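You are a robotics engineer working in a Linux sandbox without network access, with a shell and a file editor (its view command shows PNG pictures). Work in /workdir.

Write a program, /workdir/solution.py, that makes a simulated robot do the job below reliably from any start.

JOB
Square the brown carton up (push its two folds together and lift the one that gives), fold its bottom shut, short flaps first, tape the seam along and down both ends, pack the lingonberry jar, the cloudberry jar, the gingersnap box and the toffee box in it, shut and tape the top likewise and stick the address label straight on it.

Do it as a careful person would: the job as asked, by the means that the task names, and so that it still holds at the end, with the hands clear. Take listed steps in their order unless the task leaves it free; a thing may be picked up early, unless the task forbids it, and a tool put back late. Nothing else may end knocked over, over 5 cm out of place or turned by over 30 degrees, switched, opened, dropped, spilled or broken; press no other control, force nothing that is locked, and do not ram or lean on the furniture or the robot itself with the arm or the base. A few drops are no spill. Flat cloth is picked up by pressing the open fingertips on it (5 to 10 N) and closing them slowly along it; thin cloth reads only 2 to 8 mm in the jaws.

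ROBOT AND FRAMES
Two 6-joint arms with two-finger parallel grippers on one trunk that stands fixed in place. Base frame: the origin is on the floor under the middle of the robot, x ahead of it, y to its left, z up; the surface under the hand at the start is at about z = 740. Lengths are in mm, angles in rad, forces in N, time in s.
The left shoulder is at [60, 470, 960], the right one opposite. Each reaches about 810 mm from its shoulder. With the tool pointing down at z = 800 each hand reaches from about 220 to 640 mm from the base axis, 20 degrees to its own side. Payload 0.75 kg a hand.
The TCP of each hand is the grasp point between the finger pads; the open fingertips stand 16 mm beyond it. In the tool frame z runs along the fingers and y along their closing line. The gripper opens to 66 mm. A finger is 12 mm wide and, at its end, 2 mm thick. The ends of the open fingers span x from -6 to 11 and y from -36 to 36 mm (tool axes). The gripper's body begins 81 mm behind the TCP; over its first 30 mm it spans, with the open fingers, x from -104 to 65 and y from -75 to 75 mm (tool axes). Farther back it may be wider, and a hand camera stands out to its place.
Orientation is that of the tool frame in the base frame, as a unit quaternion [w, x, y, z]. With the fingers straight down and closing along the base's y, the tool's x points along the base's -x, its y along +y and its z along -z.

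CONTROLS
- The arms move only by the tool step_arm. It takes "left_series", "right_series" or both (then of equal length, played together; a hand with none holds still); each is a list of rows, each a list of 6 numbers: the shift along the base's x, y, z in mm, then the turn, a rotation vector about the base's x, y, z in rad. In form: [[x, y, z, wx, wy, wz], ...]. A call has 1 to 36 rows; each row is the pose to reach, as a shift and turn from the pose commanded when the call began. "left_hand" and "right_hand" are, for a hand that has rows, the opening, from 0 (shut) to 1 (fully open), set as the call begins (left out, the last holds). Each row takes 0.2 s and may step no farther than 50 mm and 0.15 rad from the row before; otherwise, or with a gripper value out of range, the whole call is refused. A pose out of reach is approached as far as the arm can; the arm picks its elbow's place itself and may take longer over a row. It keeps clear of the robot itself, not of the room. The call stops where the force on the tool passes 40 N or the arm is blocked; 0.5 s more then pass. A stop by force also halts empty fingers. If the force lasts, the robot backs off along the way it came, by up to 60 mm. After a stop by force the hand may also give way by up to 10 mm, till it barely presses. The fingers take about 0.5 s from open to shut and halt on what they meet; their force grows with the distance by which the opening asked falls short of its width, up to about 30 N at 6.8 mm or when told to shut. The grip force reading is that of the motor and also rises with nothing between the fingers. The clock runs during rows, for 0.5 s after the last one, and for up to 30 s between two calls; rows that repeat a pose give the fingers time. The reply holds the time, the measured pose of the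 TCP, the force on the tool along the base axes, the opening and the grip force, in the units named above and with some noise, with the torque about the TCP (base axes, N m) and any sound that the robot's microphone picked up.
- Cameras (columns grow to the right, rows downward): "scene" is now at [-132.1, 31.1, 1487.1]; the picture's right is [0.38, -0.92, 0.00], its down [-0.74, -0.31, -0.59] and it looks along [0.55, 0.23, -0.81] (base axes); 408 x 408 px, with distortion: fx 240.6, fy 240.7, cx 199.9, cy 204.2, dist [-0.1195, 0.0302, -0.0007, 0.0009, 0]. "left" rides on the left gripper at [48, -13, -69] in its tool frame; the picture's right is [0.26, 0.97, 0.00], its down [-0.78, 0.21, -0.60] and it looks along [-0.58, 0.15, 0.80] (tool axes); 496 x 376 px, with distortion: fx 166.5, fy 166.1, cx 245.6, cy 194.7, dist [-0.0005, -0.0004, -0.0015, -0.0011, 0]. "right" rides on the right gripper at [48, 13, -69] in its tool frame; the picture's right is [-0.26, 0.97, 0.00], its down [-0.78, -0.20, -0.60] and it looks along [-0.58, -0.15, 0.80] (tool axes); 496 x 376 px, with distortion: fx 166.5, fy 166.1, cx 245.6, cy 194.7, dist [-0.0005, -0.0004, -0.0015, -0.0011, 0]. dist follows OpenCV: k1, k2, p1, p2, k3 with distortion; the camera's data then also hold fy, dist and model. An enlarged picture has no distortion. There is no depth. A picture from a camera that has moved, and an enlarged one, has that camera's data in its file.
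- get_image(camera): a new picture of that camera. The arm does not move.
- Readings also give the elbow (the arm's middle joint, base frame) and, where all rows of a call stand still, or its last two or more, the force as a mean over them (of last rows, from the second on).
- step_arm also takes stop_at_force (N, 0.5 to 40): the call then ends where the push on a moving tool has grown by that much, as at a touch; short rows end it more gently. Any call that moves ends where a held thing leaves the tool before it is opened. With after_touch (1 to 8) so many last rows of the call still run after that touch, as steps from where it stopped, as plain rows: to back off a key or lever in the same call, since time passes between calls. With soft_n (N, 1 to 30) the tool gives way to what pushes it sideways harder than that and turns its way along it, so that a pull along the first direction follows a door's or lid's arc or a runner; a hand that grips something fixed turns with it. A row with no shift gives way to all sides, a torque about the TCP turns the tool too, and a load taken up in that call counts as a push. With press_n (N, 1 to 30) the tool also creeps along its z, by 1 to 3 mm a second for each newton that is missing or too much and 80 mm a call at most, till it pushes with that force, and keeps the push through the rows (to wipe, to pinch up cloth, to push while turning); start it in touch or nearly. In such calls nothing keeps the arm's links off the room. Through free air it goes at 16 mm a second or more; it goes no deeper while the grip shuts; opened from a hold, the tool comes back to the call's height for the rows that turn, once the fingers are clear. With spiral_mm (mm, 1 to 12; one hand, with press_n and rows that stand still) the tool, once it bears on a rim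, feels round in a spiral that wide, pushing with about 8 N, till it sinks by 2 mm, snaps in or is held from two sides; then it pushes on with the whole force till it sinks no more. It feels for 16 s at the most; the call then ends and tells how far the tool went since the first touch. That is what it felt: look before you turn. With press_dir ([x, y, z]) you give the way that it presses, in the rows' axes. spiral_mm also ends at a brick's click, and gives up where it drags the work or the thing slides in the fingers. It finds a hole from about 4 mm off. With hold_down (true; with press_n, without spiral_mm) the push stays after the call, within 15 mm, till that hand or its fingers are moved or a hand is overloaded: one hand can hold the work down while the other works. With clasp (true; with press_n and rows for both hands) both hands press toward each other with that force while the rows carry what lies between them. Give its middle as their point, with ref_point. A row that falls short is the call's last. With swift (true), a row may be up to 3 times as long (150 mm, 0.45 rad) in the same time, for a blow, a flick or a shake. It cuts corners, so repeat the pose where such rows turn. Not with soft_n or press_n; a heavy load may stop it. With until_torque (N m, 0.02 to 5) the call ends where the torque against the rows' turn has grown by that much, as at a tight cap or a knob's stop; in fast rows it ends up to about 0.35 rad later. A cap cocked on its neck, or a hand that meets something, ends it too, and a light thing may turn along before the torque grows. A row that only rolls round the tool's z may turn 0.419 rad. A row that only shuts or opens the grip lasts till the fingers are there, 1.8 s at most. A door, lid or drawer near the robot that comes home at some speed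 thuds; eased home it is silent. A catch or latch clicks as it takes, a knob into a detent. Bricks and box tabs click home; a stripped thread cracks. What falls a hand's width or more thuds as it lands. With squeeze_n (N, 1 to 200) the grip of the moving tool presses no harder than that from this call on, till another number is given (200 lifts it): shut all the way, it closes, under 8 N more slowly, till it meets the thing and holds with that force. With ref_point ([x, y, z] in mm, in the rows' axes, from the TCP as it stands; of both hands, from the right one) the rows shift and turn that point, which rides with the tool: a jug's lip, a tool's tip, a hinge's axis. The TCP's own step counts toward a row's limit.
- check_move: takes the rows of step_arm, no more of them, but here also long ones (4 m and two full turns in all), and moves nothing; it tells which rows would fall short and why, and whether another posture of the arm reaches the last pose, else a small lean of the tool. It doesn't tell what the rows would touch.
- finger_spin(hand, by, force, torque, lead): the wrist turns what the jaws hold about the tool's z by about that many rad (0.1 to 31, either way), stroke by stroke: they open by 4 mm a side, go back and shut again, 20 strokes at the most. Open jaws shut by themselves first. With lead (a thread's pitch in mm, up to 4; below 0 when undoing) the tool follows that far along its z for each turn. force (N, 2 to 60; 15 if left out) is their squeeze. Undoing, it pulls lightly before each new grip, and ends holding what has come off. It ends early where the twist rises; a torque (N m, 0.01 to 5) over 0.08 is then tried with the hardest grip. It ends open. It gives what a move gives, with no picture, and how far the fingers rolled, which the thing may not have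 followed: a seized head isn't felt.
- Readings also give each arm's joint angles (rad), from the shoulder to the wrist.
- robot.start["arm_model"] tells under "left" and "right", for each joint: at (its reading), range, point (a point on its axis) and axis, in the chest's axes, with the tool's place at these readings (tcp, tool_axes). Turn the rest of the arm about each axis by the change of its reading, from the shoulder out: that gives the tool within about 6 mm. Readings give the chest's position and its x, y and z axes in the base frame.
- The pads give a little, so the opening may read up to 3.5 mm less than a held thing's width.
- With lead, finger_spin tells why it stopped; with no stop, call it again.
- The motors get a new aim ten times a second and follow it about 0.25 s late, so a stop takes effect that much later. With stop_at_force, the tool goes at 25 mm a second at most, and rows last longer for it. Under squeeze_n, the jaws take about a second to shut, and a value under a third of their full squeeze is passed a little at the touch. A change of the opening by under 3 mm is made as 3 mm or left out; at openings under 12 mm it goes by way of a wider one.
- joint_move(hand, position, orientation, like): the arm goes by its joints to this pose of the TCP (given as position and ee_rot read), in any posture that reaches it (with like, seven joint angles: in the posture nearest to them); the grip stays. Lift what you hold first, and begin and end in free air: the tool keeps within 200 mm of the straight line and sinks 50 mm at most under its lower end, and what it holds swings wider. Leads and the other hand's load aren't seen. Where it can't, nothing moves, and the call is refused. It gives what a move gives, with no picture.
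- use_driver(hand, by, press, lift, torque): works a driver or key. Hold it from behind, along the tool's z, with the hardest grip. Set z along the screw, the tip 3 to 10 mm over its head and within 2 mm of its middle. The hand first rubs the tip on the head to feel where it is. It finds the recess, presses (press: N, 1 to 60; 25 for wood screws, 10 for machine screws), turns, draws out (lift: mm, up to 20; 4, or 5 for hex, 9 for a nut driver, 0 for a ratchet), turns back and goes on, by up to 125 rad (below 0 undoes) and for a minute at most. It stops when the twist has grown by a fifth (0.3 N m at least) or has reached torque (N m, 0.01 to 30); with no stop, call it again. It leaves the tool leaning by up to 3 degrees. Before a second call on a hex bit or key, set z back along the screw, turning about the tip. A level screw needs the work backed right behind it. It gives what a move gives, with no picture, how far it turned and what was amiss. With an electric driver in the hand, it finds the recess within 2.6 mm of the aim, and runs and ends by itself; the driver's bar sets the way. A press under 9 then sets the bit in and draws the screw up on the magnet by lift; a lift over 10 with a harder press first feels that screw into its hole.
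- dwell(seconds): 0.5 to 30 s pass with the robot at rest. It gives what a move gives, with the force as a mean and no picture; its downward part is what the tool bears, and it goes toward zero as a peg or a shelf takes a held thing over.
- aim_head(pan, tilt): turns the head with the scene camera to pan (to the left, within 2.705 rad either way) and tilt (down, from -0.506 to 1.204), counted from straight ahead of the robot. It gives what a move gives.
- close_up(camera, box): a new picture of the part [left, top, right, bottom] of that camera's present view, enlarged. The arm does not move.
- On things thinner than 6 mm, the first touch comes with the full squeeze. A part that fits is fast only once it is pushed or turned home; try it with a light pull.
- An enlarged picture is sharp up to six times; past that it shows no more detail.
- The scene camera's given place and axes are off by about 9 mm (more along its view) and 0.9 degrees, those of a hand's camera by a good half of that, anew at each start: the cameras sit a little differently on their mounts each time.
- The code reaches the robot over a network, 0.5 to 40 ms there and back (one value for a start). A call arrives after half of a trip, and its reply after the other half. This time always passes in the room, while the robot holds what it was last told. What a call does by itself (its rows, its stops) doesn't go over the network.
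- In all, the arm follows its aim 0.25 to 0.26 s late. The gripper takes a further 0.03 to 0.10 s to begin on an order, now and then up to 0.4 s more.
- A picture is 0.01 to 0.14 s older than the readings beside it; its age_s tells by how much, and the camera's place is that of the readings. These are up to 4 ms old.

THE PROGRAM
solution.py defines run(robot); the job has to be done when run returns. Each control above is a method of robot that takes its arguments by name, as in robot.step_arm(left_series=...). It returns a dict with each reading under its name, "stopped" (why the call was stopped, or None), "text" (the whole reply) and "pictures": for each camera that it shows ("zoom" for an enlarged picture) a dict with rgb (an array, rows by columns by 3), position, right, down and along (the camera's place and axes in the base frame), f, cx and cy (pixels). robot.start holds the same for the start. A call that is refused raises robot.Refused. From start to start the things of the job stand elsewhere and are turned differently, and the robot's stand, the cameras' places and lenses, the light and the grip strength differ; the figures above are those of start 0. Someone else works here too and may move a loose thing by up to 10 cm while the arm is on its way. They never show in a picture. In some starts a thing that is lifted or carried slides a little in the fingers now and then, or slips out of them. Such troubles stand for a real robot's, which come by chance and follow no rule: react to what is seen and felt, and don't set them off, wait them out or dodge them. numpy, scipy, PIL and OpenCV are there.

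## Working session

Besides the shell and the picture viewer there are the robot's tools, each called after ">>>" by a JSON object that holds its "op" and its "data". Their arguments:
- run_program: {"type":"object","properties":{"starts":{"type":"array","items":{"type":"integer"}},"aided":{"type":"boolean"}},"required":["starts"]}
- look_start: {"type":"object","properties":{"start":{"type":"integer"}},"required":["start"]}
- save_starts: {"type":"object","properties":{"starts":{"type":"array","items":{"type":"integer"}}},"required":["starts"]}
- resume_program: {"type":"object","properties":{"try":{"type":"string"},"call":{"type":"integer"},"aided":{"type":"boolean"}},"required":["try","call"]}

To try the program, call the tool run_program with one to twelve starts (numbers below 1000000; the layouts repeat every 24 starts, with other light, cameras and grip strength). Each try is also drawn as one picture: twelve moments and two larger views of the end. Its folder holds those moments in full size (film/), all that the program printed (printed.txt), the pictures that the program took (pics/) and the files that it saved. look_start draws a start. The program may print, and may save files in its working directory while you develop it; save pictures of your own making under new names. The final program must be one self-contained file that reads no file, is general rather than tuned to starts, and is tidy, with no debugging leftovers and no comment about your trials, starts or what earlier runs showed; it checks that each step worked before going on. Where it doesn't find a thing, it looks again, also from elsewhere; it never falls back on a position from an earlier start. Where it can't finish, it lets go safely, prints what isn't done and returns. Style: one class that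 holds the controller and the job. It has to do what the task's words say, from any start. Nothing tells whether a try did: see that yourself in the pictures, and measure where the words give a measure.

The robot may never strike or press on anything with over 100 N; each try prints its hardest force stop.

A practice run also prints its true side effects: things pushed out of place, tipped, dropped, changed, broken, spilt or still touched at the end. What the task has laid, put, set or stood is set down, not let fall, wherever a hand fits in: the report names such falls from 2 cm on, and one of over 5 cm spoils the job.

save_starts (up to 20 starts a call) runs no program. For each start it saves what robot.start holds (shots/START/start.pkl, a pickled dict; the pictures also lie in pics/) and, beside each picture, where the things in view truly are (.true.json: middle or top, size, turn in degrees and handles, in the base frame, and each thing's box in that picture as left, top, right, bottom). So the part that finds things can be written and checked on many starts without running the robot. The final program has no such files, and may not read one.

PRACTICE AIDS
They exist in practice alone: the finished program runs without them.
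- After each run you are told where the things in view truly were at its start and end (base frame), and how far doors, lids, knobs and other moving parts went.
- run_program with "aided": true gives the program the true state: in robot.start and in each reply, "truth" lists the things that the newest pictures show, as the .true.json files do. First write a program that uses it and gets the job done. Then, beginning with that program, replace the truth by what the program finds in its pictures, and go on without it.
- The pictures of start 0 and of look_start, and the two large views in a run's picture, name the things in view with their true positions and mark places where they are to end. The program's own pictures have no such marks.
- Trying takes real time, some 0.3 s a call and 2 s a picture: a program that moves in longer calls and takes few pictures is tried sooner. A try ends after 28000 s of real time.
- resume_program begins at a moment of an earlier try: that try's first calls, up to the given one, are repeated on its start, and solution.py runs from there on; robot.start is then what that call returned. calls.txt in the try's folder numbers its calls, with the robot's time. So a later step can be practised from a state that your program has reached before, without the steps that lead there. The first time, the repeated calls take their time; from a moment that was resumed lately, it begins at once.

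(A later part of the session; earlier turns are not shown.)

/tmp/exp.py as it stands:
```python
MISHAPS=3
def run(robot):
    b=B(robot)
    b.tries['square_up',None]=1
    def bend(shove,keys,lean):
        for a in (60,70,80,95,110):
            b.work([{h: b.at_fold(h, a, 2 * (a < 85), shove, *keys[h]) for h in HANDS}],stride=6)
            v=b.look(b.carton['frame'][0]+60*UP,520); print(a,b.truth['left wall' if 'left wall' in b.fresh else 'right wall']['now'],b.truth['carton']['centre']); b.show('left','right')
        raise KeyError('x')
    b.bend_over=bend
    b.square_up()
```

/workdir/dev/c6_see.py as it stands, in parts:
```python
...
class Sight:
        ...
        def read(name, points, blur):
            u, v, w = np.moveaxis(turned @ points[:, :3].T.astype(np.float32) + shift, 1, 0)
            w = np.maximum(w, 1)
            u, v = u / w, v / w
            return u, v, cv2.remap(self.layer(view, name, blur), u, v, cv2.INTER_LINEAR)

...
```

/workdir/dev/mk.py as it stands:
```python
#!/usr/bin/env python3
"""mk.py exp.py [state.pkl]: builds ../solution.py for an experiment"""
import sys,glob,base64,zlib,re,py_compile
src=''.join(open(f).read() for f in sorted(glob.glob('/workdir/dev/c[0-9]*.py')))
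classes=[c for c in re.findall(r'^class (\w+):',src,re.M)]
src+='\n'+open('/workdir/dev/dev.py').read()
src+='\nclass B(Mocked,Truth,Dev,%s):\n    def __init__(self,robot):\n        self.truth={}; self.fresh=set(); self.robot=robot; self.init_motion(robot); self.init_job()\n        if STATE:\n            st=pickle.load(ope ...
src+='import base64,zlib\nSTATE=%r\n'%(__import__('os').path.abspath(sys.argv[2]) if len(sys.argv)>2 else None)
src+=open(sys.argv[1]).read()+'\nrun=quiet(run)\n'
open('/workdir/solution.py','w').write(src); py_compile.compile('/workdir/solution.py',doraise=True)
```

View /workdir/pics/m.png

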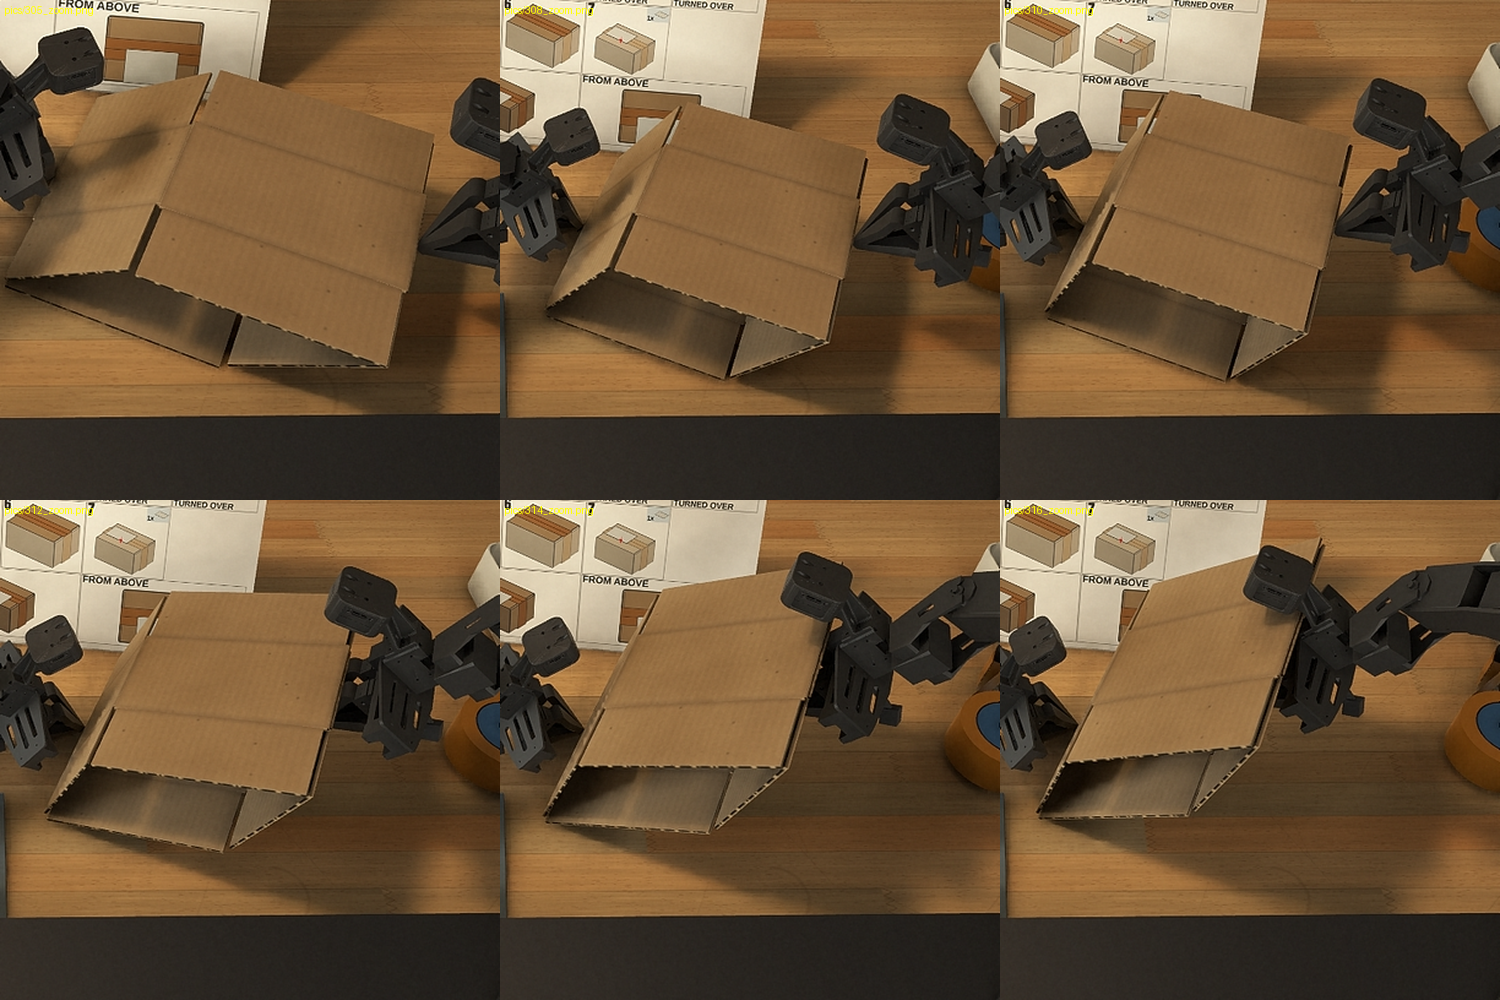

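```bash
cd /workdir/dev; sed -n 1,200p c5_job.py
```

```text
class Job:
    # ------------------------------------------------------- what steps share

    def pick(self, what, ways, grips, touch=(), without=(), **options):
        """The way with the most room for a step: its key, its paths and the postures in which it begins."""
        room, key, paths, tracks = self.choose(ways, self.obstacles('carton', *without), list(touch), openings=for_both(grips), **options)
        if room < -8:
            raise Failed(f'there is no room to {what}')
        return key, paths, {h: t[0] for h, t in tracks.items()}

    def begin(self, starts, opening):
        """Bring hands to where a step begins; a hand that has no part in it waits aside."""
        self.park(*[h for h in HANDS if h not in starts])
        self.travel(starts, {h: for_both(opening)[h] for h in starts})

    def go_to_carton(self, starts, opening):
        self.begin(starts, opening)
        self.confirm_carton()

    def leave_carton(self, expected, *others, flaps=()):
        self.set_carton(expected)
        self.park(*HANDS)
        self.see_carton(*others, flaps=flaps)

    def work(self, poses, **options):
        """Follow poses that are given in the carton's floor frame."""
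        self.follow(on_floor(self.carton, poses), **options)

    def press(self, poses, stride, **options):
        """The same where the hands may be held up; says whether they may still press harder."""
        went = self.play(self.trace(on_floor(self.carton, poses), stride), **options)
        return went and max(np.linalg.norm(self.reading[h + '_ft_force']) for h in poses[0]) < 33

    def rise(self, hands, by, stride=12):
        self.follow({h: [raised(self.aimed(h), by)] for h in hands}, stride=stride)

    def across(self):
        """From the left fingertips to the right ones."""
        return np.subtract(*[position + axes @ TOE for position, axes in map(self.pose, HANDS[::-1])])

    def reach_across(self):
        return np.linalg.norm(self.across())

    def come_down(self, hand, name, pose):
        """Lower the open hand round a thing, looking on the way whether it is still there; gives the pose reached."""
        shift = self.confirm(name, hand)
        self.follow({hand: [raised((pose[0] + shift, pose[1]), 36)]})
        self.settle(hand, within=2.5)
        pose = pose[0] + self.confirm(name, hand, shift), pose[1]
        self.follow({hand: [raised(pose, 33), pose]}, stride=8)
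        if self.lag(hand)[2] < -12:
            raise Failed(f'the hand has come down on the {name}')
        return pose

    def touch_down(self, poses):
        """Lower the hands to about these poses, till they bear on something; gives how far each then is above its pose."""
        def pressing(hand):
            return vec(-self.lag(hand)[2] / 3.5, self.reading[hand + '_ft_force'][2] / 9)

        self.work([lifted(poses, 22)])
        self.work([lifted(poses, 7)], stride=4, rest=1)
        free, loose = {h: pressing(h) for h in poses}, list(poses)
        for height in np.arange(5, -18, -2):
            self.work([{h: raised(poses[h], height) for h in loose}], rest=1)
            loose = [h for h in loose if (pressing(h) - free[h]).max() < 1]
            if not loose:
                return {h: self.pose(h)[0][2] - TABLE - poses[h][0][2] for h in poses}
        raise Failed('a hand finds nothing to bear on')

    def slide(self, paths):
        """Press the fingertips on a thing, and slide it over the table."""
        level = self.touch_down({h: relative(self.carton['floor'], path[1]) for h, path in paths.items()})
        self.follow({h: [raised(pose, level[h] - 1.5) for pose in path[2:]] for h, path in paths.items()}, stride=7, press_n=8, press_dir=[0, 0, -1])
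        self.rise(paths, 65)
        for hand in paths:
            self.take_in(hand, 1.0)

    # ---------------------------------------------------------- squaring it up

    def squaring(self):
        """Where the flat carton is to be squared up, and how far it is shoved meanwhile."""
        if 'flat' not in self.places:
            self.places['flat'] = self.squaring_place(self.carton)[1]
        if self.places['flat'] is None:
            raise Failed('there is no room to square the carton up')
        return self.places['flat']

    def drag(self):
        goal = self.squaring()[0]
        _, paths, starts = self.pick('drag the carton', self.drag_ways(self.carton, goal), 66)
        self.go_to_carton(starts, 66)
        self.slide(paths)
        self.leave_carton(changed(goal, lean=self.carton['lean']), goal, self.carton)

    def square_up(self):
        before, lean = self.carton, self.carton['lean']
        shove = self.squaring()[1] if lean < FLAT else 0
        keys, paths, starts = self.pick('square the carton up', self.square_ways(self.carton, shove), 0)
        self.go_to_carton(starts, 0)
        if lean >= FLAT:
            self.touch_down({'left': raised(relative(self.carton['floor'], paths['left'][1]), -1)})
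            self.follow({'right': paths['right'][1:2]})
            self.work([{h: self.at_fold(h, lean, 7, shove, *keys[h]) for h in HANDS}], stride=4)
        elif self.lift_fold(shove, keys, (7.8, 6.5, 9.0)[self.tries['square_up', None] % 3 - 1]):
            lean = 60
        else:
            return self.leave_carton(before, *leaning(before))
        self.bend_over(shove, keys, lean)
        self.leave_carton(squared(before, shove), *leaning(before))

    def lift_fold(self, shove, keys, height):
        """Push the folds together, the right one at this height if the carton is quite flat, and lift it; says whether it came up."""
        def at(lean, squeeze, sink=2.5):
            return {h: raised(self.at_fold(h, lean, squeeze, shove, *keys[h]), level[h] - sink * (h == 'left')) for h in HANDS}

        level = dict.fromkeys(HANDS, 0.0)
        level = self.touch_down({h: raised(pose, -(pose[0] + pose[1] @ HEEL)[2]) for h, pose in at(2, -12).items()})
        lean = math.degrees((height - 2) / 140) + max(0.0, self.carton['lean'] - 3)
        self.work([at(lean, -12)], stride=1)
        self.settle('right', within=0.7)
        self.work([{'left': at(lean, 0)['left']}], stride=4)
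        self.slack['left'] *= 0.3       # its joints' friction holds the left hand, and would add to the force that is read
        pressed, flat = 0.0, None
        for squeeze in range(5, 56, 3):
            gentle = self.press([at(lean + 0.24 * max(0.0, pressed - 5), squeeze)], 4, rest=1)
            pressed = self.reach_across() - math.hypot(200 + 140 * cos(lean), 140 * sin(lean)) + squeeze
            if pressed > 8:
                flat = flat or self.reach_across()
                if self.reach_across() < flat - 3:
                    break
                if pressed > 40 or not gentle:
                    self.call('dwell', seconds=3)
                    break
        self.press([at(max(22, lean + 6), 0.7 * squeeze), at(35, 0.35 * squeeze)], 6)
        for part in (0.6, 0.85):        # stiff creases push the left hand back, and the right one has to follow
            if self.reach_across() > 333:
                self.press([at(35, part * squeeze)], 4, rest=1)
        if self.has_opened():
            self.work([at(48, 4), at(60, 2, 0)], stride=6)
            return True
        if self.reach_across() > 334:
            self.press([at(22, 0.4 * squeeze), at(4, 0.4 * squeeze), at(4, -14)], 6)
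        else:
            self.rise(['right'], 30)
            self.work([at(45, -12)], stride=6)
        self.rise(HANDS, 60)
        return False

    def bend_over(self, shove, keys, lean):
        """Take the carton well past square, so that it is about square when it has sprung back."""
        def at(*leans):
            return [{h: self.at_fold(h, a, 2 * (a < 85), shove, *keys[h]) for h in HANDS} for a in leans]

        self.work(at(*[a for a in (20, 35, 48, 60, 70, 80, 88, 95, 102, 110, 120) if a > min(lean, 119)]), stride=6)
        for lean in (130, 138, 146):
            if not self.press(at(lean), 6):
                break
        self.work(at(lean - 12, 110, 100, 89), stride=8)
        self.work([{h: (p + vec(SIDE[h] * 14, 0, 6), r) for h, (p, r) in at(88)[0].items()}])

    # ------------------------------------------------------ carrying the carton

    def workplace(self):
        """The carton as it is to stand while its next end is shut."""
        top = UPRIGHT if BOTTOM_UP in self.taped else BOTTOM_UP
        if top not in self.places:
            gun = self.things['gun']
            self.set_thing('gun', self.places.get('gun', gun))      # its own place has to stay free
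            self.places[top] = self.working_place(top)[1]
            self.set_thing('gun', gun)
        if self.places[top] is None:
            raise Failed('there is no room to work on the carton')
        return self.places[top]

    def turn(self, goal):
        before = self.carton
        _, paths, starts = self.pick('turn the carton', self.turn_ways(before, goal), 0)
        self.go_to_carton(starts, 0)
        self.follow({h: p[1:2] for h, p in paths.items()}, stride=12)
        self.settle(*HANDS)
        self.follow({h: p[2:] for h, p in paths.items()}, stride=6, swing=0.05)
        self.rise(HANDS, 60)
        self.leave_carton(goal, before)

    def stand_up(self):
        """One move toward the workplace: straight there, or first up on its end, or first round to where that can be done."""
        before, goal = self.carton, self.workplace()
        if before['top'] is None and min(self.carrying_room(before, goal), self.room_for(self.pinch_ways(before, goal), 30, 0)) < 6:
            top = goal['top']
            room, goal = self.standing_place(before, top)
            turned = self.turning_place(before, top, room + 2)[1] if room < 2 else None
            if turned:
                return self.turn(turned)
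            if goal is None:
                raise Failed('there is no room to stand the carton up')
        _, paths, starts = self.pick('carry the carton', self.pinch_ways(before, goal), 30)
        (hand, path), = paths.items()
        self.go_to_carton(starts, 30)
        self.aimed_at = [changed(goal, lean=90 if self.taped and before['top'] is None else before['lean'], upper=before['upper'].copy())]
```

```bash
cd /workdir/dev; sed -n 100,230p c4_shape.py; cat go.sh; cat e44.py; cat e45.py
```

```text
    return tool(90 + 90 * SIDE[hand] + skew, dip, roll)


def carried(carton, goal, lift):
    """The carton's frames on the way to a goal frame, with its lowest edge `lift` above the table."""
    corners = (skin(carton_boxes(carton), 500) - carton['frame'][0]) @ carton['frame'][1]
    frames = [between(carton['frame'], goal, part) for part in np.linspace(0, 1, 9)]
    return [carton['frame'], *[(vec(*p[:2], TABLE + lift - (corners @ r[2]).min()), r) for p, r in frames], goal]


def outline(top, way):
    """The roller's middle, and the outward normal, `way` mm from the middle of the seam, over the edge and down the end."""
    flat, radius = END - 6, ROLLER_RADIUS + 5
    angle = np.clip((abs(way) - flat) / radius, 0, math.pi / 2)
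    normal = vec(np.sign(way) * math.sin(angle), 0, math.cos(angle))
    down = max(0.0, abs(way) - flat - radius * math.pi / 2)
    return vec(np.clip(way, -flat, flat), 0, top - 5 - down) + radius * normal, normal


def leading(axes, normal, spots):
    """Of the tool's spots the one that first meets a face with this normal."""
    return min(spots, key=lambda s: normal @ axes @ vec(*s))


def span(frames, carton):
    """Points on the carton at each of its frames."""
    points = (skin(carton_boxes(carton), 45) - carton['frame'][0]) @ carton['frame'][1]
    return np.array([p + points @ r.T for p, r in frames])


class Moves:
    # ------------------------------------------------- the hands at the carton
    # Poses are in the carton's floor frame: x along it to the right, y away from the robot, z up from the table.

    @staticmethod
    def at_fold(hand, lean, squeeze, shove, across, dip, skew):
        """The left fingertips stop the left fold, and the right ones push the right fold up along its arc, while both
        shove the carton to the right. Past square, it rocks up on its right lower edge between them."""
        rock = np.interp(lean, (108, 150), (0, 34))
        along, out = (vec(cos(a), 0, sin(a)) for a in (lean - rock, lean - rock + 90))
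        if hand == 'left':
            dip = np.interp(lean, (30, 80, 90, 112, 150), (dip, 42, 42, 37, 15))
            point = vec(min(0, 1.3 * squeeze) - np.interp(lean, (45, 88), (200, 202)), 0, 10.5 * cos(dip))
            if lean > 88:
                point = 200 * vec(-cos(rock), 0, sin(rock)) + 11 * along + 0.5 * out + 4 * UP
        else:
            dip, skew = np.interp(lean, (10, 30), (dip, 55)), np.interp(lean, (20, 80), (skew, 0))
            point = 140 * along + vec(-squeeze, 0, 2)
            if lean > 88:
                point = np.interp(lean, (115, 135), (140, 130)) * along + 3 * out + 4 * UP
        return reaching(vec(100 + np.interp(lean, (30, 80), (0, shove)), across, 0) + point, facing(hand, dip, -SIDE[hand] * skew), TOE)

    @staticmethod
    def on_flat(hand, x, dip, skew):
        return reaching(vec(x, 0, np.interp(x, (-100, 40), (7, 12))), facing(hand, dip, skew), HEEL)

    @staticmethod
    def at_short_flap(hand, top, angle, skew):
        """The upper finger of the open hand on a short flap; the lower one stays outside the wall."""
        dip, radius = np.interp(angle, (90, 135, 145), (58, 66, 70)), np.interp(angle, (90, 105), (52, 50))
        side = SIDE[hand]
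        axes = facing(hand, dip, skew, 90 * side)
        normal = vec(side * cos(angle), 0, sin(angle))
        point = vec(side * (100 - radius * sin(angle)), 0, top - 7 + radius * cos(angle)) + CARD * normal
        return reaching(point, axes, leading(axes, normal, [(5, y * np.sign(axes[2, 1]), TIP) for y in (33, 35)]))

    @staticmethod
    def at_long_flap(hand, top, angle, radius, side, skew, dip, inside=False):
        """The shut hand on the near flap (side -1) or on the far one. A flap that leans out is lifted by its edge."""
        axes = facing(hand, dip, skew * side * SIDE[hand])
        normal = vec(0, side * cos(angle), sin(angle))
        point = vec(SIDE[hand] * np.interp(angle, (45, 80), (0, 8)), side * (70 - radius * sin(angle)), top - CARD + radius * cos(angle))
        corners = [(x, y, TIP) for x in (TOE[0], HEEL[0]) for y in (-3, 3)]
        if inside:
            return reaching(point, axes, leading(axes, -normal, corners))
        if angle < 0:
            point, normal = vec(0, side * (70 - 76 * sin(angle)), top - CARD + 70 * cos(angle) + radius - 70), vec(0, side, 0)
        return reaching(point + CARD * normal, axes, leading(axes, normal, corners))

    @staticmethod
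    def astride(hand, top, angle, radius, side, skew, dip):
        """The inner finger of the open hand on a long flap; the outer one, lower down, keeps the wall from giving way."""
        axes = rx(-22 * side) @ facing(hand, dip, skew * side * SIDE[hand])
        normal = vec(0, side * cos(angle), sin(angle))
        point = vec(SIDE[hand] * 6, side * (70 - radius * sin(angle)), top - CARD + radius * cos(angle)) + CARD * normal
        inner = -side * np.sign(axes[1, 1]) * (ASTRIDE / 2 + 1)
        return reaching(point, axes, leading(axes, normal, [(x, inner, TIP) for x in (TOE[0], HEEL[0])]))

    @staticmethod
    def on_top(top, height, x, y, skew, dip):
        """The open left hand on the shut flaps."""
        return reaching(vec(x, y, top + height), facing('left', dip, skew), HEEL)

    @staticmethod
    def at_seam(grasp, top, way, lean, off=0.0, y=0.0, tilt=0.0):
        """The right hand with the gun's roller `off` the carton's outline; at lean 0 the gun's nose points down.
        On the left end wall, a tilt lifts the wrist."""
        middle, normal = outline(top, way)
        axes = rx(-np.interp(lean, (35, 60), (0, tilt))) @ np.column_stack([(sin(lean), 0, -cos(lean)), (cos(lean), 0, sin(lean)), (0, -1, 0)])
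        return carrier((middle + off * normal + vec(0, y, 0) - axes @ ROLLER, axes), grasp)

    def cutting(self, grasp, top):
        """The gun so far above the tape's end that its blade has cut the tape."""
        return raised(self.at_seam(grasp, top, LAST, 65, 22), 150)

    @staticmethod
    def at_end_wall(hand, frame, gap, roll, tilt):
        """The fingertips at an end wall, for a frame that lies midway between the hands and rolls with the carton.
        The right hand rolls along and bears the carton, so it has to stay about level: steep fingertips slip."""
        normal = SIDE[hand] * frame[1][:, 0]
        axes = (frame[1] if hand == 'right' else rz(yaw_of(frame))) @ facing(hand, 0, 0, -SIDE[hand] * roll)
        if hand == 'right' and -axes[2, 0] * sin(tilt) > 0.22:
            tilt = math.degrees(math.asin(-0.22 / axes[2, 0]))
        axes = axes @ ry(tilt)
        return reaching(frame[0] + (END + gap) * normal, axes, leading(axes, normal, [TOE, HEEL]))

    # ------------------------------------------------------------ the variants

    @staticmethod
    def ways_of_each(carton, keys, poses):
        """For each hand its variants: poses(hand, *key) in the carton's floor frame, entered from above."""
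        def ways(hand):
            for key in keys[hand]:
                path = [within(carton['floor'], p) for p in poses(hand, *key)]
                yield key, [raised(path[0], 55), *path]
        return {h: ways(h) for h in keys}

    def drag_ways(self, carton, goal):
        """Fingertips press on the flat carton and drag it; it takes both hands to turn it."""
        frames = [relative(carton['floor'], between(carton['floor'], goal['floor'], t)) for t in np.linspace(0, 1, 5)]
        spots = {'left': (-40, -80), 'right': (160, 110)} if abs(yaw_of(frames[-1])) > 5 else {'right': (80,)}
#!/bin/bash
# go.sh 'python settings' [state] [exp.py]
(echo "$1"; cat /workdir/dev/${3:-f1.py}) > /tmp/exp.py; cd /workdir/dev; python3 mk.py /tmp/exp.py $2
def run(robot):
    b=B(robot)
    b.tries['square_up',None]=TRIED
    b.do_job()
def run(robot):
    b=B(robot)
    b.tries['square_up',None]=1
    def bend(shove,keys,lean):
        for a in (60,70,80,95,110):
            b.work([{h: b.at_fold(h, a, 2 * (a < 85), shove, *keys[h]) for h in HANDS}],stride=6)
            v=b.look(b.carton['frame'][0]+60*UP,520); print(a,b.truth['left wall' if 'left wall' in b.fresh else 'right wall']['now'],b.truth['carton']['centre']); b.show('left','right')
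        raise KeyError('x')
    b.bend_over=bend
    b.square_up()
```

```bash
cd /workdir/dev; cat z28.py; ls ../runs | tail -30; grep -n "FLAT" *.py | grep -v final | head -20
```

```text
import sys,glob,pickle,re
exec(open('z9.py').read().split("def replay")[0])
np.set_printoptions(precision=0,suppress=True,linewidth=200)
rows=[]
for D in sorted(sum([glob.glob('/workdir/runs/'+g) for g in sys.argv[1:]],[])):
    try: T={t['n']:t for t in pickle.load(open(D+'/trace.pkl','rb'))}
    except Exception: continue
    for m in re.finditer(r'^(\d+)   opened (\[.*?\])  err (\[.*?\]) (\S+) tilt (\d+) lean (\d+)',open(D+'/log.txt').read(),re.M):
        n=int(m[1]); fl=T[n-1]['floor']
        def tips(k):
            o=[]
            for h in HANDS:
                p,R=relative(fl,forward(h,T[k][h]['q'])); o.append(p+R@TOE)
            return o
        a,b=tips(n-1); c,d=tips(n+1); e,f=tips(n+2); a0,b0=tips(n-2)
        rows.append((int(m[6]),'%s lean %2s tilt %2s reach %3.0f  before l %4.0f r %3.0f | l %s r %s | l %s r %s | l %s r %s'%(D[-12:],m[6],m[5],np.linalg.norm(a-b),a0[0],b0[0],a[::2],b[::2],c[::2],d[::2],e[::2],f[::2])))
for r in sorted(rows)[::1]: print(r[1])
132_start244
132_start246
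132_start248
132_start250
132_start253
132_start254
132_start256
132_start258
132_start260
132_start262
133_start265
133_start267
133_start269
133_start271
133_start273
133_start275
133_start276
133_start279
133_start281
133_start283
133_start285
133_start287
134_start269
134_start275
134_start299
134_start323
135_start275
136_start275
137_start275
138_start275
c4_shape.py:15:FLAT = 24.0                                 # the lean up to which the carton counts as flat
c5_job.py:98:        shove = self.squaring()[1] if lean < FLAT else 0
c5_job.py:101:        if lean >= FLAT:
c5_job.py:687:            if lean < FLAT and not self.tries['move_gun_aside', top] and gaps(span([self.carton['frame']], self.carton), self.world['gun'])[0] < 9:
c5_job.py:689:            if lean < FLAT and self.astray(self.squaring()[0], 'drag'):
merged_check.py:300:FLAT = 12.0                                 # the lean up to which the carton counts as flat
merged_check.py:2225:        shove = self.squaring()[1] if lean < FLAT else 0
merged_check.py:2228:        if lean >= FLAT:
merged_check.py:2796:            if lean < FLAT and not self.tries['move_gun_aside', top] and gaps(span([self.carton['frame']], self.carton), self.world['gun'])[0] < 9:
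merged_check.py:2798:            if lean < FLAT and self.astray(self.squaring()[0], 'drag'):
```

```bash
cd /workdir/dev; sed -n 200,520p c5_job.py
```

```text
        self.aimed_at = [changed(goal, lean=90 if self.taped and before['top'] is None else before['lean'], upper=before['upper'].copy())]
        self.settle(hand)
        self.follow({hand: path[1:2]}, stride=8)
        self.grip({hand: 0})
        self.follow({hand: path[2:-2]}, stride=15)
        self.follow({hand: path[-2:-1]}, stride=4)
        self.grip({hand: 30})
        self.follow({hand: path[-1:]}, stride=12)
        self.leave_carton(*self.aimed_at, before)

    def roll_over(self):
        """Take the carton between both hands and roll it a quarter turn."""
        before, goal = self.carton, self.lying_place(self.carton)[1]
        if goal is None:
            raise Failed('there is no room to turn the carton over')
        _, paths, starts = self.pick('clasp the carton', self.clasp_ways(before, goal), CLASPING, kink=0.4)
        self.go_to_carton(starts, CLASPING)
        self.aimed_at = [changed(goal, lean=before['lean'])]
        self.follow({h: p[1:2] for h, p in paths.items()})
        self.settle(*HANDS)
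        self.follow({h: p[2:3] for h, p in paths.items()}, stride=4)
        shift = dict.fromkeys(HANDS, 0.0)
        for k, part in ((2, 0.5), *zip(range(2, 13), [1] * 11)):
            axis, lags = unit(self.across()), {h: self.lag(h) - shift[h] for h in HANDS}
            if k > 2 or part == 1:
                shift = {h: shift[h] + 0.6 * (lags[h] - axis * (axis @ (lags[h] - lags[OTHER[h]])) / 2) for h in HANDS}
            self.push = {h: (TIP * UP, -SIDE[h] * part * 11 * axis @ p[k][1]) for h, p in paths.items()}
            self.follow({h: [(p[k][0] + shift[h], p[k][1])] for h, p in paths.items()}, stride=8, swing=0.06, rest=2 * (k == 2))
            self.note_clasp(paths, k)
            if self.reach_across() < 2 * END - 16:
                break
        self.bear(dict.fromkeys(HANDS))
        axis = unit(self.across())
        self.follow({h: [(self.aimed(h)[0] + SIDE[h] * 22 * axis, self.aimed(h)[1])] for h in HANDS}, stride=6)
        self.rise(HANDS, 50)
        self.leave_carton(*self.aimed_at, before)

    # ---------------------------------------------------------------- the flaps

    def with_flaps(self, angle, flaps):
        return {**self.carton, 'upper': np.where(np.isin(np.arange(4), flaps), angle, self.carton['upper'])}

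    def fold_short_flaps(self):
        def at(*angles):
            return [{h: self.at_short_flap(h, top, a, *keys[h]) for h in HANDS} for a in angles]

        top = self.carton['top']
        keys, _, starts = self.pick('fold the short flaps', self.short_flap_ways(self.carton), 66)
        self.go_to_carton(starts, 66)
        self.work(at(-25))
        self.work(at(*range(-15, 121, 15)), stride=10)
        self.work(at(135, 145, 155, 163) if top == BOTTOM_UP else at(135, 144), stride=4)
        self.call('dwell', seconds=4)
        self.work(at(125, 105, 80, 50), stride=12)
        self.rise(HANDS, 50)
        self.leave_carton(self.with_flaps(90 if top == BOTTOM_UP else 80, SHORT), flaps=SHORT)

    def fold_long_flaps(self):
        empty = self.carton['top'] == BOTTOM_UP
        (first, side, *_), paths, starts = self.pick('fold a long flap', self.first_flap_ways(self.carton), 50, carton_boxes(self.carton, *SIDES))
        second = OTHER[first]
        self.go_to_carton(starts, {first: ASTRIDE * empty, second: 30 if empty else 66})
        self.follow({h: p[1:2] for h, p in paths.items()}, stride=10)
        if empty:
            self.grip({second: 0})
        self.follow({first: paths[first][2:]}, stride=8)
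        if empty and self.pose(first)[0][2] > paths[first][-1][0][2] + 26:
            raise Failed('the long flap does not go down')
        self.bear({first: -22 * UP})
        if empty:
            self.grip({second: 30})
        self.follow({second: paths[second][:1]}, stride=12)
        self.set_carton(self.with_flaps(90, [1 + side]))
        _, path, starts = self.pick('fold the other long flap', self.long_flap_ways(self.carton, second, -side), 0,
                                    self.arm_boxes(first, self.aim[first]), enough=10)
        paths.update(path)
        self.travel(starts, {second: 0})
        self.follow({second: paths[second][1:]}, stride=8)
        self.bear({second: -13 * UP})
        self.bear(dict.fromkeys(HANDS))
        self.follow({h: [p[-1], p[-2], p[-4], raised(p[-5], 10), raised(p[-5], 50)] for h, p in paths.items()}, stride=12)
        self.leave_carton(self.with_flaps(48, LONG), flaps=LONG)

    def splay(self):
        def at(*angles):
            return [{h: self.at_long_flap(h, UPRIGHT, a, 55, *keys[h], True) for h in HANDS} for a in angles]

        keys, _, starts = self.pick('bend the long flaps out', self.splay_ways(self.carton), 0)
        self.go_to_carton(starts, 0)
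        self.work(at(20, *range(0, -111, -22)), stride=8)
        self.call('dwell', seconds=4)
        self.work(at(-85, -60, -35), stride=10)
        self.rise(HANDS, 60)
        self.leave_carton(self.with_flaps(SPLAYED[0], LONG), flaps=LONG)

    # ------------------------------------------------------------------- taping

    def take_gun(self):
        self.see('gun')
        _, paths, starts = self.pick('take the tape gun', self.gun_ways(self.things['gun']), 45, without=('gun',), bends={'right': 1}, enough=5)
        self.begin(starts, 45)
        path = paths['right']
        self.come_down('right', 'gun', path[1])
        self.grip({'right': 0}, 5)
        if abs(self.width('right') - HANDLE) > 4:
            raise Failed('the hand has not got the tape gun by its handle')
        self.places.setdefault('gun', self.things['gun'])
        self.follow({'right': path[2:-1]}, stride=10, swing=0.06)
        del self.world['gun']
        self.set_grasp(GUN_GRASP)
        self.opening['right'] = HANDLE
        self.follow({'right': path[-1:]}, stride=12)

    def hang_gun(self):
        """A gun that has swivelled swings back where it hangs from fingers that point a little upward."""
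        ways = ((None, {'right': [(vec(x, -400, z), tool(heading, -22)) for z in (1100, 1105)]}) for heading in (80, 60, 100) for x in (420, 480))
        self.travel(self.pick('let the tape gun hang', ways, HANDLE, bends={'right': 1})[2], pace=0.6)
        self.call('dwell', seconds=3)
        self.see_grasp()

    def put_gun_back(self, aside=None):
        """It is laid down the way it was taken up, so that its nose is on the table before the hand gets steep."""
        def way():
            self.see_grasp()
            if swivel_of(self.grasp) > 30:
                self.hang_gun()
            return self.pick('put the tape gun back', self.gun_ways_back(aside or self.places['gun']), 45, bends={'right': 1}, held={'right': []}, enough=5)

        self.travel(way()[2], pace=0.6)
        place, paths, starts = way()
        self.travel(starts, pace=0.6)
        path = paths['right']
        self.follow({'right': path[1:2]}, stride=10)
        self.set_grasp(None)
        self.set_thing('gun', place)
        self.follow({'right': path[2:-1]}, stride=8, swing=0.06)
        self.grip({'right': 45}, 4)
        self.follow({'right': path[-1:]}, stride=12)
        self.park('right')
        self.see('gun')

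    def tidy_gun(self):
        self.take_gun()
        self.put_gun_back()

    def slide_gun(self):
        place = self.sliding_place(self.things['gun'])
        if place is None:
            raise Failed('there is no room to slide the tape gun to')
        _, paths, starts = self.pick('slide the tape gun', self.gun_sliding_ways(self.things['gun'], place), 40, self.world['carton'], ('gun',))
        self.begin(starts, 40)
        self.slide(paths)
        self.set_thing('gun', place)

    def rehang_gun(self):
        ways = self.hanging_ways(self.things['gun'])
        place, paths, starts = self.pick('lift the tape gun', ways, 45, self.world['carton'], ('gun',), bends={'right': 1}, enough=10)
        path = paths['right']
        self.begin(starts, 45)
        self.come_down('right', 'gun', path[1])
        self.grip({'right': 0}, 5)
        if abs(self.width('right') - HANDLE) > 8:
            raise Failed('the hand has not got the tape gun by its handle')
        self.follow({'right': path[2:-1]}, stride=10, swing=0.06)
        self.grip({'right': 45}, 4)
        self.follow({'right': path[-1:]}, stride=12)
        self.set_thing('gun', place)

    def fetch_gun(self):
        """A gun that was dropped is hung up and laid down in its place, or first slid to where that can be done."""
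        self.see('gun')
        if self.hanging_room(self.things['gun'], -2) > -2:
            self.rehang_gun()
        else:
            self.slide_gun()
        self.park(*HANDS)
        self.see('gun')
        self.see_carton()

    def move_gun_aside(self):
        """A gun that hems the flat carton in lies farther to the right till it is needed."""
        places = self.gun_places(self.things['gun'], [(0, -y, 0) for y in (105, 90, 75, 60)], 18)
        if places:
            self.take_gun()
            self.put_gun_back(places[0])
            self.places.pop('flat', None)
            self.see_carton()

    def roller(self):
        """The roller's middle in the carton's floor frame, as the arm's readings have it."""
        return relative(self.carton['floor'], within(within(self.pose('right'), self.grasp), (ROLLER, np.eye(3))))[0]

    def guide(self, *stations, force=0.0, **options):
        """Take the roller through stations (way, lean, off), pressing it on with about this force, and keep it to the seam.
        Pressed on, the gun swivels in the jaws till the roller lies flat, which then runs in line with the TCP."""
        poses = [self.at_seam(self.grasp, self.carton['top'], *s, self.steer, self.tilt) for s in stations]
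        normal = outline(self.carton['top'], stations[-1][0])[1]
        self.push['right'] = self.grasp[0] + self.grasp[1] @ ROLLER, -force * normal @ poses[-1][1]
        self.work([{'right': pose} for pose in poses], **options)
        stray = relative(self.carton['floor'], self.pose('right'))[0][1] - poses[-1][0][1] + self.steer if force > 6 else self.roller()[1]
        self.steer = np.clip(self.steer - 0.8 * stray, -12, 12)
        if self.width('right') < HANDLE - 8:
            raise Failed('the tape gun has slipped out')

    def stick(self, way, lean, most):
        """Press the roller on till the tape is heard to take, or with the most force: the force, and whether it was heard."""
        self.guide((way, lean, 8), stride=10, rest=1)
        self.guide((way, lean, 0), stride=3, rest=1)
        taken = 'rip' in self.heard()
        for force in np.arange(2.5, most + 0.1, 2.5):
            self.guide((way, lean, 0), force=force, rest=2)
            if 'rip' in self.heard() or (taken and force >= 5):
                return force, True
        return most, False

    def roll_on(self, force, *stations):
        """Roll the tape on through stations (way, lean), pressing harder where it isn't heard to run."""
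        silent = 0
        for station in stations:
            self.guide((*station, 0), force=force, stride=6)
            silent = 0 if 'rip' in self.heard() else silent + 1
            if silent > 1:
                raise Failed('the tape does not run')
            force += 4 * silent
        return force

    def hold_down(self, hold, opening):
        """The left fingers come down to both sides of the gap between the long flaps, and press them shut."""
        (x, y, *axes), top, flaps = hold, self.carton['top'], self.carton['upper'][::2]
        gap, clear = 35 * (sin(flaps[0]) - sin(flaps[1])), max(10, 70 * cos(min(flaps)))
        above, *way = [self.on_top(top, z, x, y + aside, *axes) for z, aside in ((clear + 18, gap), (clear - 2, gap), (clear / 2, gap), (-5, 0))]
        self.travel({'left': self.posture('left', within(self.carton['floor'], above))}, {'left': opening})
        self.work([{'left': pose} for pose in way], stride=9)
        self.bear({'left': -20 * UP})

    def let_go(self):
        self.bear({'left': None})
        self.rise(['left'], 40, 9)
        self.set_carton(self.with_flaps(90, LONG + SHORT))
        self.park('left')

    def tape(self):
        """One strip: up the right end, along the seam and down the left end, while the left hand holds the carton."""
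        before, top, shut = self.carton, self.carton['top'], self.with_flaps(90, LONG + SHORT)
        self.take_gun()
        self.see_grasp()
        (lean, hold), _, starts = self.pick('tape the right end', self.first_end_ways(shut, self.grasp), {'left': 66, 'right': HANDLE},
                                            carton_boxes(shut), bends=TAPING)
        self.travel({'right': starts['right']}, pace=0.6)
        self.confirm_carton()
        self.hold_down(hold, 66)
        self.see_grasp(True)
        self.steer = self.tilt = 0.0
        force, taken = self.stick(FIRST, lean, 15)
        if not taken:
            self.guide((FIRST, lean, 25), stride=8)
            raise Failed('the tape does not take')
        self.guide((FIRST - 12, lean, 0), force=force + 2, stride=6)
        self.guide((FIRST - 14, lean, 8), (112, lean, 14), stride=6)
        self.stick(130, lean, 12.5)
        self.guide((128, lean, 12), (110, 0.7 * lean, 16), (92, -10, 16), stride=8)
        force = self.roll_on(self.stick(92, -10, 20)[0] + 5, (68, -5), (44, 0), (20, 0))
        self.let_go()
        self.roll_on(force, (-3, 5), (-26, 10), (-49, 10), (-72, 10), (-95, 10))
        _, lean, self.tilt, hold = self.last_end_way(self.carton, self.grasp, self.obstacles('carton'))
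        self.steer = 0.0
        self.guide((-95, 15, 11), (-111, 35, 12), (-125, 78, 12), (-134, 78, 12), stride=7)
        self.hold_down(hold, HOLDING)
        self.see_grasp()
        with contextlib.suppress(Failed):       # how far down the tape has come is seen afterwards
            self.roll_on(self.stick(-134, 78, 15)[0] + 2.5, (-151, (78 + lean) / 2), (LAST, lean))
        self.guide((LAST, lean, 16), stride=5)
        self.let_go()
        self.work([{'right': self.cutting(self.grasp, top)}], stride=10)
        self.put_gun_back()
        self.see_carton(before, flaps=LONG)
        if self.is_taped():
            self.taped.add(top)

    # ------------------------------------------------------------------ packing

    def take_item(self, hand, name, dips):
        """Lift an item; gives the dip at which the hand holds it."""
        room, dip, paths, tracks = self.item_room(hand, name, self.things[name], dips, rolls=ROLLS[:3] if hand == 'left' else (0,))
        if room < -8:
            raise Failed(f'there is no room to take the {name}')
        rolled = abs(paths[hand][1][1][2, 1])
        self.begin({hand: tracks[hand][0]}, min(66, SIZES[name][1] + GAPE + 25 * rolled))
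        self.lift_item(hand, name, paths[hand][1], self.item_in_hand(name, dip))
        return dip

    def lift_item(self, hand, name, pose, bulk):
        on = self.come_down(hand, name, pose)
        above = raised(on, 75)
        self.grip({hand: 0}, 6, squeeze_n=200 if 'jar' in name else 9)
        if not self.has_item(hand, name):
            raise Failed(f'the hand has not got the {name}')
        self.opening[hand] = SIZES[name][1]
        del self.world[name]
        self.load[hand], self.held[hand] = (name, self.things[name], [above, on]), bulk
        self.follow({hand: [above]}, stride=10)

    def has_item(self, hand, name):
        """A jar is held by its lid, and a box may be held aslant or lie on its side."""
        least, most = (-12, 4) if 'jar' in name else (-14, 13)
        return least < self.width(hand) - SIZES[name][1] < most

    def set_item(self, hand, name, frame, path, packing=False):
        self.travel({hand: inverse(hand, *path[0], 1)[0]}, pace=0.8)
        if packing:
            self.confirm_carton()
        if not self.has_item(hand, name):
            raise Failed(f'the {name} has slipped out')
        self.follow({hand: path[1:-1] + [raised(path[-1], 12)]}, stride=12)
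        if packing and self.lag(hand)[2] < -16 and self.tries['jam', name] < 3:
            self.tries['jam', name] += 1
            self.follow({hand: path[-2::-1]}, stride=10)
            raise Failed(f'the {name} does not go down into the carton')
        self.settle(hand)
        self.follow({hand: path[-1:]}, stride=4)
        self.grip({hand: min(66, max(SIZES[name][1], self.width(hand)) + 10)}, 4, squeeze_n=200)
```

```bash
cd /workdir/dev; python3 - <<'EOF'
import glob,re,pickle
# seen lean vs truth for flat cartons, from logs
n=0
for D in sorted(glob.glob('/workdir/runs/13[0-2]_*')+glob.glob('/workdir/runs/12[5-9]_*')):
    try: L=open(D+'/log.txt').read().splitlines()
    except Exception: continue
    for i,l in enumerate(L):
        if 'square_up' in l and n<3:
            print(D); print('\n'.join(x[:200] for x in L[max(0,i-6):i+10])); n+=1; break
EOF
grep -n "lean" c7_fit.py c8_look.py | head -40
```

```text
/workdir/runs/126_start202
== 42 drag 57s cpu 24 plan 7
56 90s carton 450 0.56 [ 428. -203.] -63 lean 3 [-7. -5.  7.  3.] | err [2. 2.] 0 tilt 0 lean 2 [0. 0. 0. 0.]
== 56 drag 90s cpu 24
69 112s carton 450 0.60 [ 439. -200.] -66 lean 3 [-8. -7.  7.  3.] | err [2. 3.] 1 tilt 0 lean 2 [0. 0. 0. 0.]
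== 69 square_up 112s cpu 25
   pick square the carton up 6 {'left': (0, 62, 20), 'right': (0, 62, 0)}
98   opened [0.31, 0.46, 0.52]  err [-4.  4.] 2 tilt 1 lean 38 [0. 0. 0. 0.]
107 169s carton 450 0.57 [ 466. -272.] -66 lean 88 [-4. -4.  4. -0.] | err [1. 3.] 0 tilt 0 lean 91 [0. 0. 0. 0.]
== 107 stand_up 169s cpu 26
   pick carry the carton 6 1
123 206s carton 450 0.56 [ 359. -155.] -51 lean 86 [-2. -1.  1. -1.] | err [2. 2.] -0 tilt 90 lean 86 [0. 0. 1. 0.]
== 123 fold_short_flaps 206s cpu 30
133 231s carton 450 0.59 [ 357. -153.] -50 lean 88 [-3. 96. -2. 86.] | err [1. 1.] -0 tilt 90 lean 88 [-2. 95. -2. 85.]
== 133 fold_long_flaps 231s cpu 31
/workdir/runs/126_start203
== 42 drag 56s cpu 72 plan 56
55 104s carton 450 0.62 [ 417. -149.] -124 lean 2 [-8. -3.  3.  2.] | err [-0.  1.] -0 tilt 0 lean 2 [0. 0. 0. 0.]
== 55 drag 104s cpu 73
67 123s carton 450 0.63 [ 419. -153.] -118 lean 2 [-8. -3.  3.  2.] | err [0. 1.] -0 tilt 0 lean 2 [0. 0. 0. 0.]
== 67 square_up 123s cpu 73
   pick square the carton up 4 {'left': (0, 62, 38), 'right': (0, 62, 0)}
98   opened [0.27, 0.22, 0.21]  err [20. -3.] 2 tilt 8 lean 12 [0. 0. 0. 0.]
105 180s carton 450 0.63 [ 424. -147.] -119 lean 2 [-9. -4.  4.  2.] | err [0. 1.] -0 tilt 0 lean 2 [0. 0. 0. 0.]
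== 105 square_up 180s cpu 74
   pick square the carton up 2 {'left': (0, 62, 38), 'right': (0, 62, 20)}
STOP 122 stopped in row 4 (right hand): the force on the tool passed its limit at 52 N (the reading
125   opened [0.2, 0.19, 0.18]  err [0. 1.] -0 tilt 0 lean 2 [0. 0. 0. 0.]
133 226s carton 450 0.63 [ 424. -147.] -119 lean 2 [-9. -4.  3.  2.] | err [1. 1.] -0 tilt 0 lean 2 [0. 0. 0. 0.]
== 133 square_up 226s cpu 75
/workdir/runs/126_start209
== 42 drag 56s cpu 188 plan 172
55 106s carton 450 0.60 [ 388. -192.] -71 lean 2 [-8. -4.  5.  2.] | err [2. 2.] 0 tilt 0 lean 2 [0. 0. 0. 0.]
== 55 square_up 106s cpu 189
87   opened [0.33, 0.56, 0.52]  err [2. 1.] 0 tilt 0 lean 37 [0. 0. 0. 0.]
96 170s carton 450 0.60 [ 418. -202.] -64 lean 87 [-5. -2.  4.  3.] | err [-1.  4.] 0 tilt 0 lean 90 [0. 0. 0. 0.]
== 96 stand_up 170s cpu 190
   pick turn the carton -1 {'left': (48, 20, 0), 'right': (60, 20, -20)}
104 192s carton 450 0.59 [ 416. -198.] -55 lean 86 [-4. -3.  5.  6.] | err [-1.  3.] -0 tilt 0 lean 87 [0. 0. 0. 0.]
== 104 stand_up 192s cpu 194
   pick carry the carton 9 6
116 216s carton 450 0.42 [ 289. -199.] -88 lean 84 [-3. -2.  4.  9.] | err [ 1. 17.] -11 tilt 90 lean 72 [ 0. -1.  0.  1.]
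118 216s carton 800 0.41 [ 289. -199.] -88 lean 84 [-5. -2.  4.  9.] | err [ 1. 17.] -11 tilt 90 lean 72 [ 0. -1.  0.  1.]
c7_fit.py:3:    """The carton at another place, with another lean or with other flap angles."""
c7_fit.py:6:    remade = lying_carton(*place, new['lean']) if new['top'] is None else standing_carton(*place, new['top'], lean=new['lean'])
c7_fit.py:89:                           lean=carton['lean'] + values[3], upper=carton['upper'] + values[4:])
c8_look.py:7:def leaning(carton):
c8_look.py:9:    return [changed(carton, lean=lean) for lean in (2, 20, 35, 50, 65, 88)]
c8_look.py:72:        self.set_carton(changed(best[1], lean=max(best[1]['lean'], 1.5)))
c8_look.py:92:        scores = [(self.carton_fit(view, changed(self.carton, lean=lean), (50, 15), 10) or (0,))[0] for lean in (30, 35, 40)]
c8_look.py:247:            others = others + leaning(self.carton)
```

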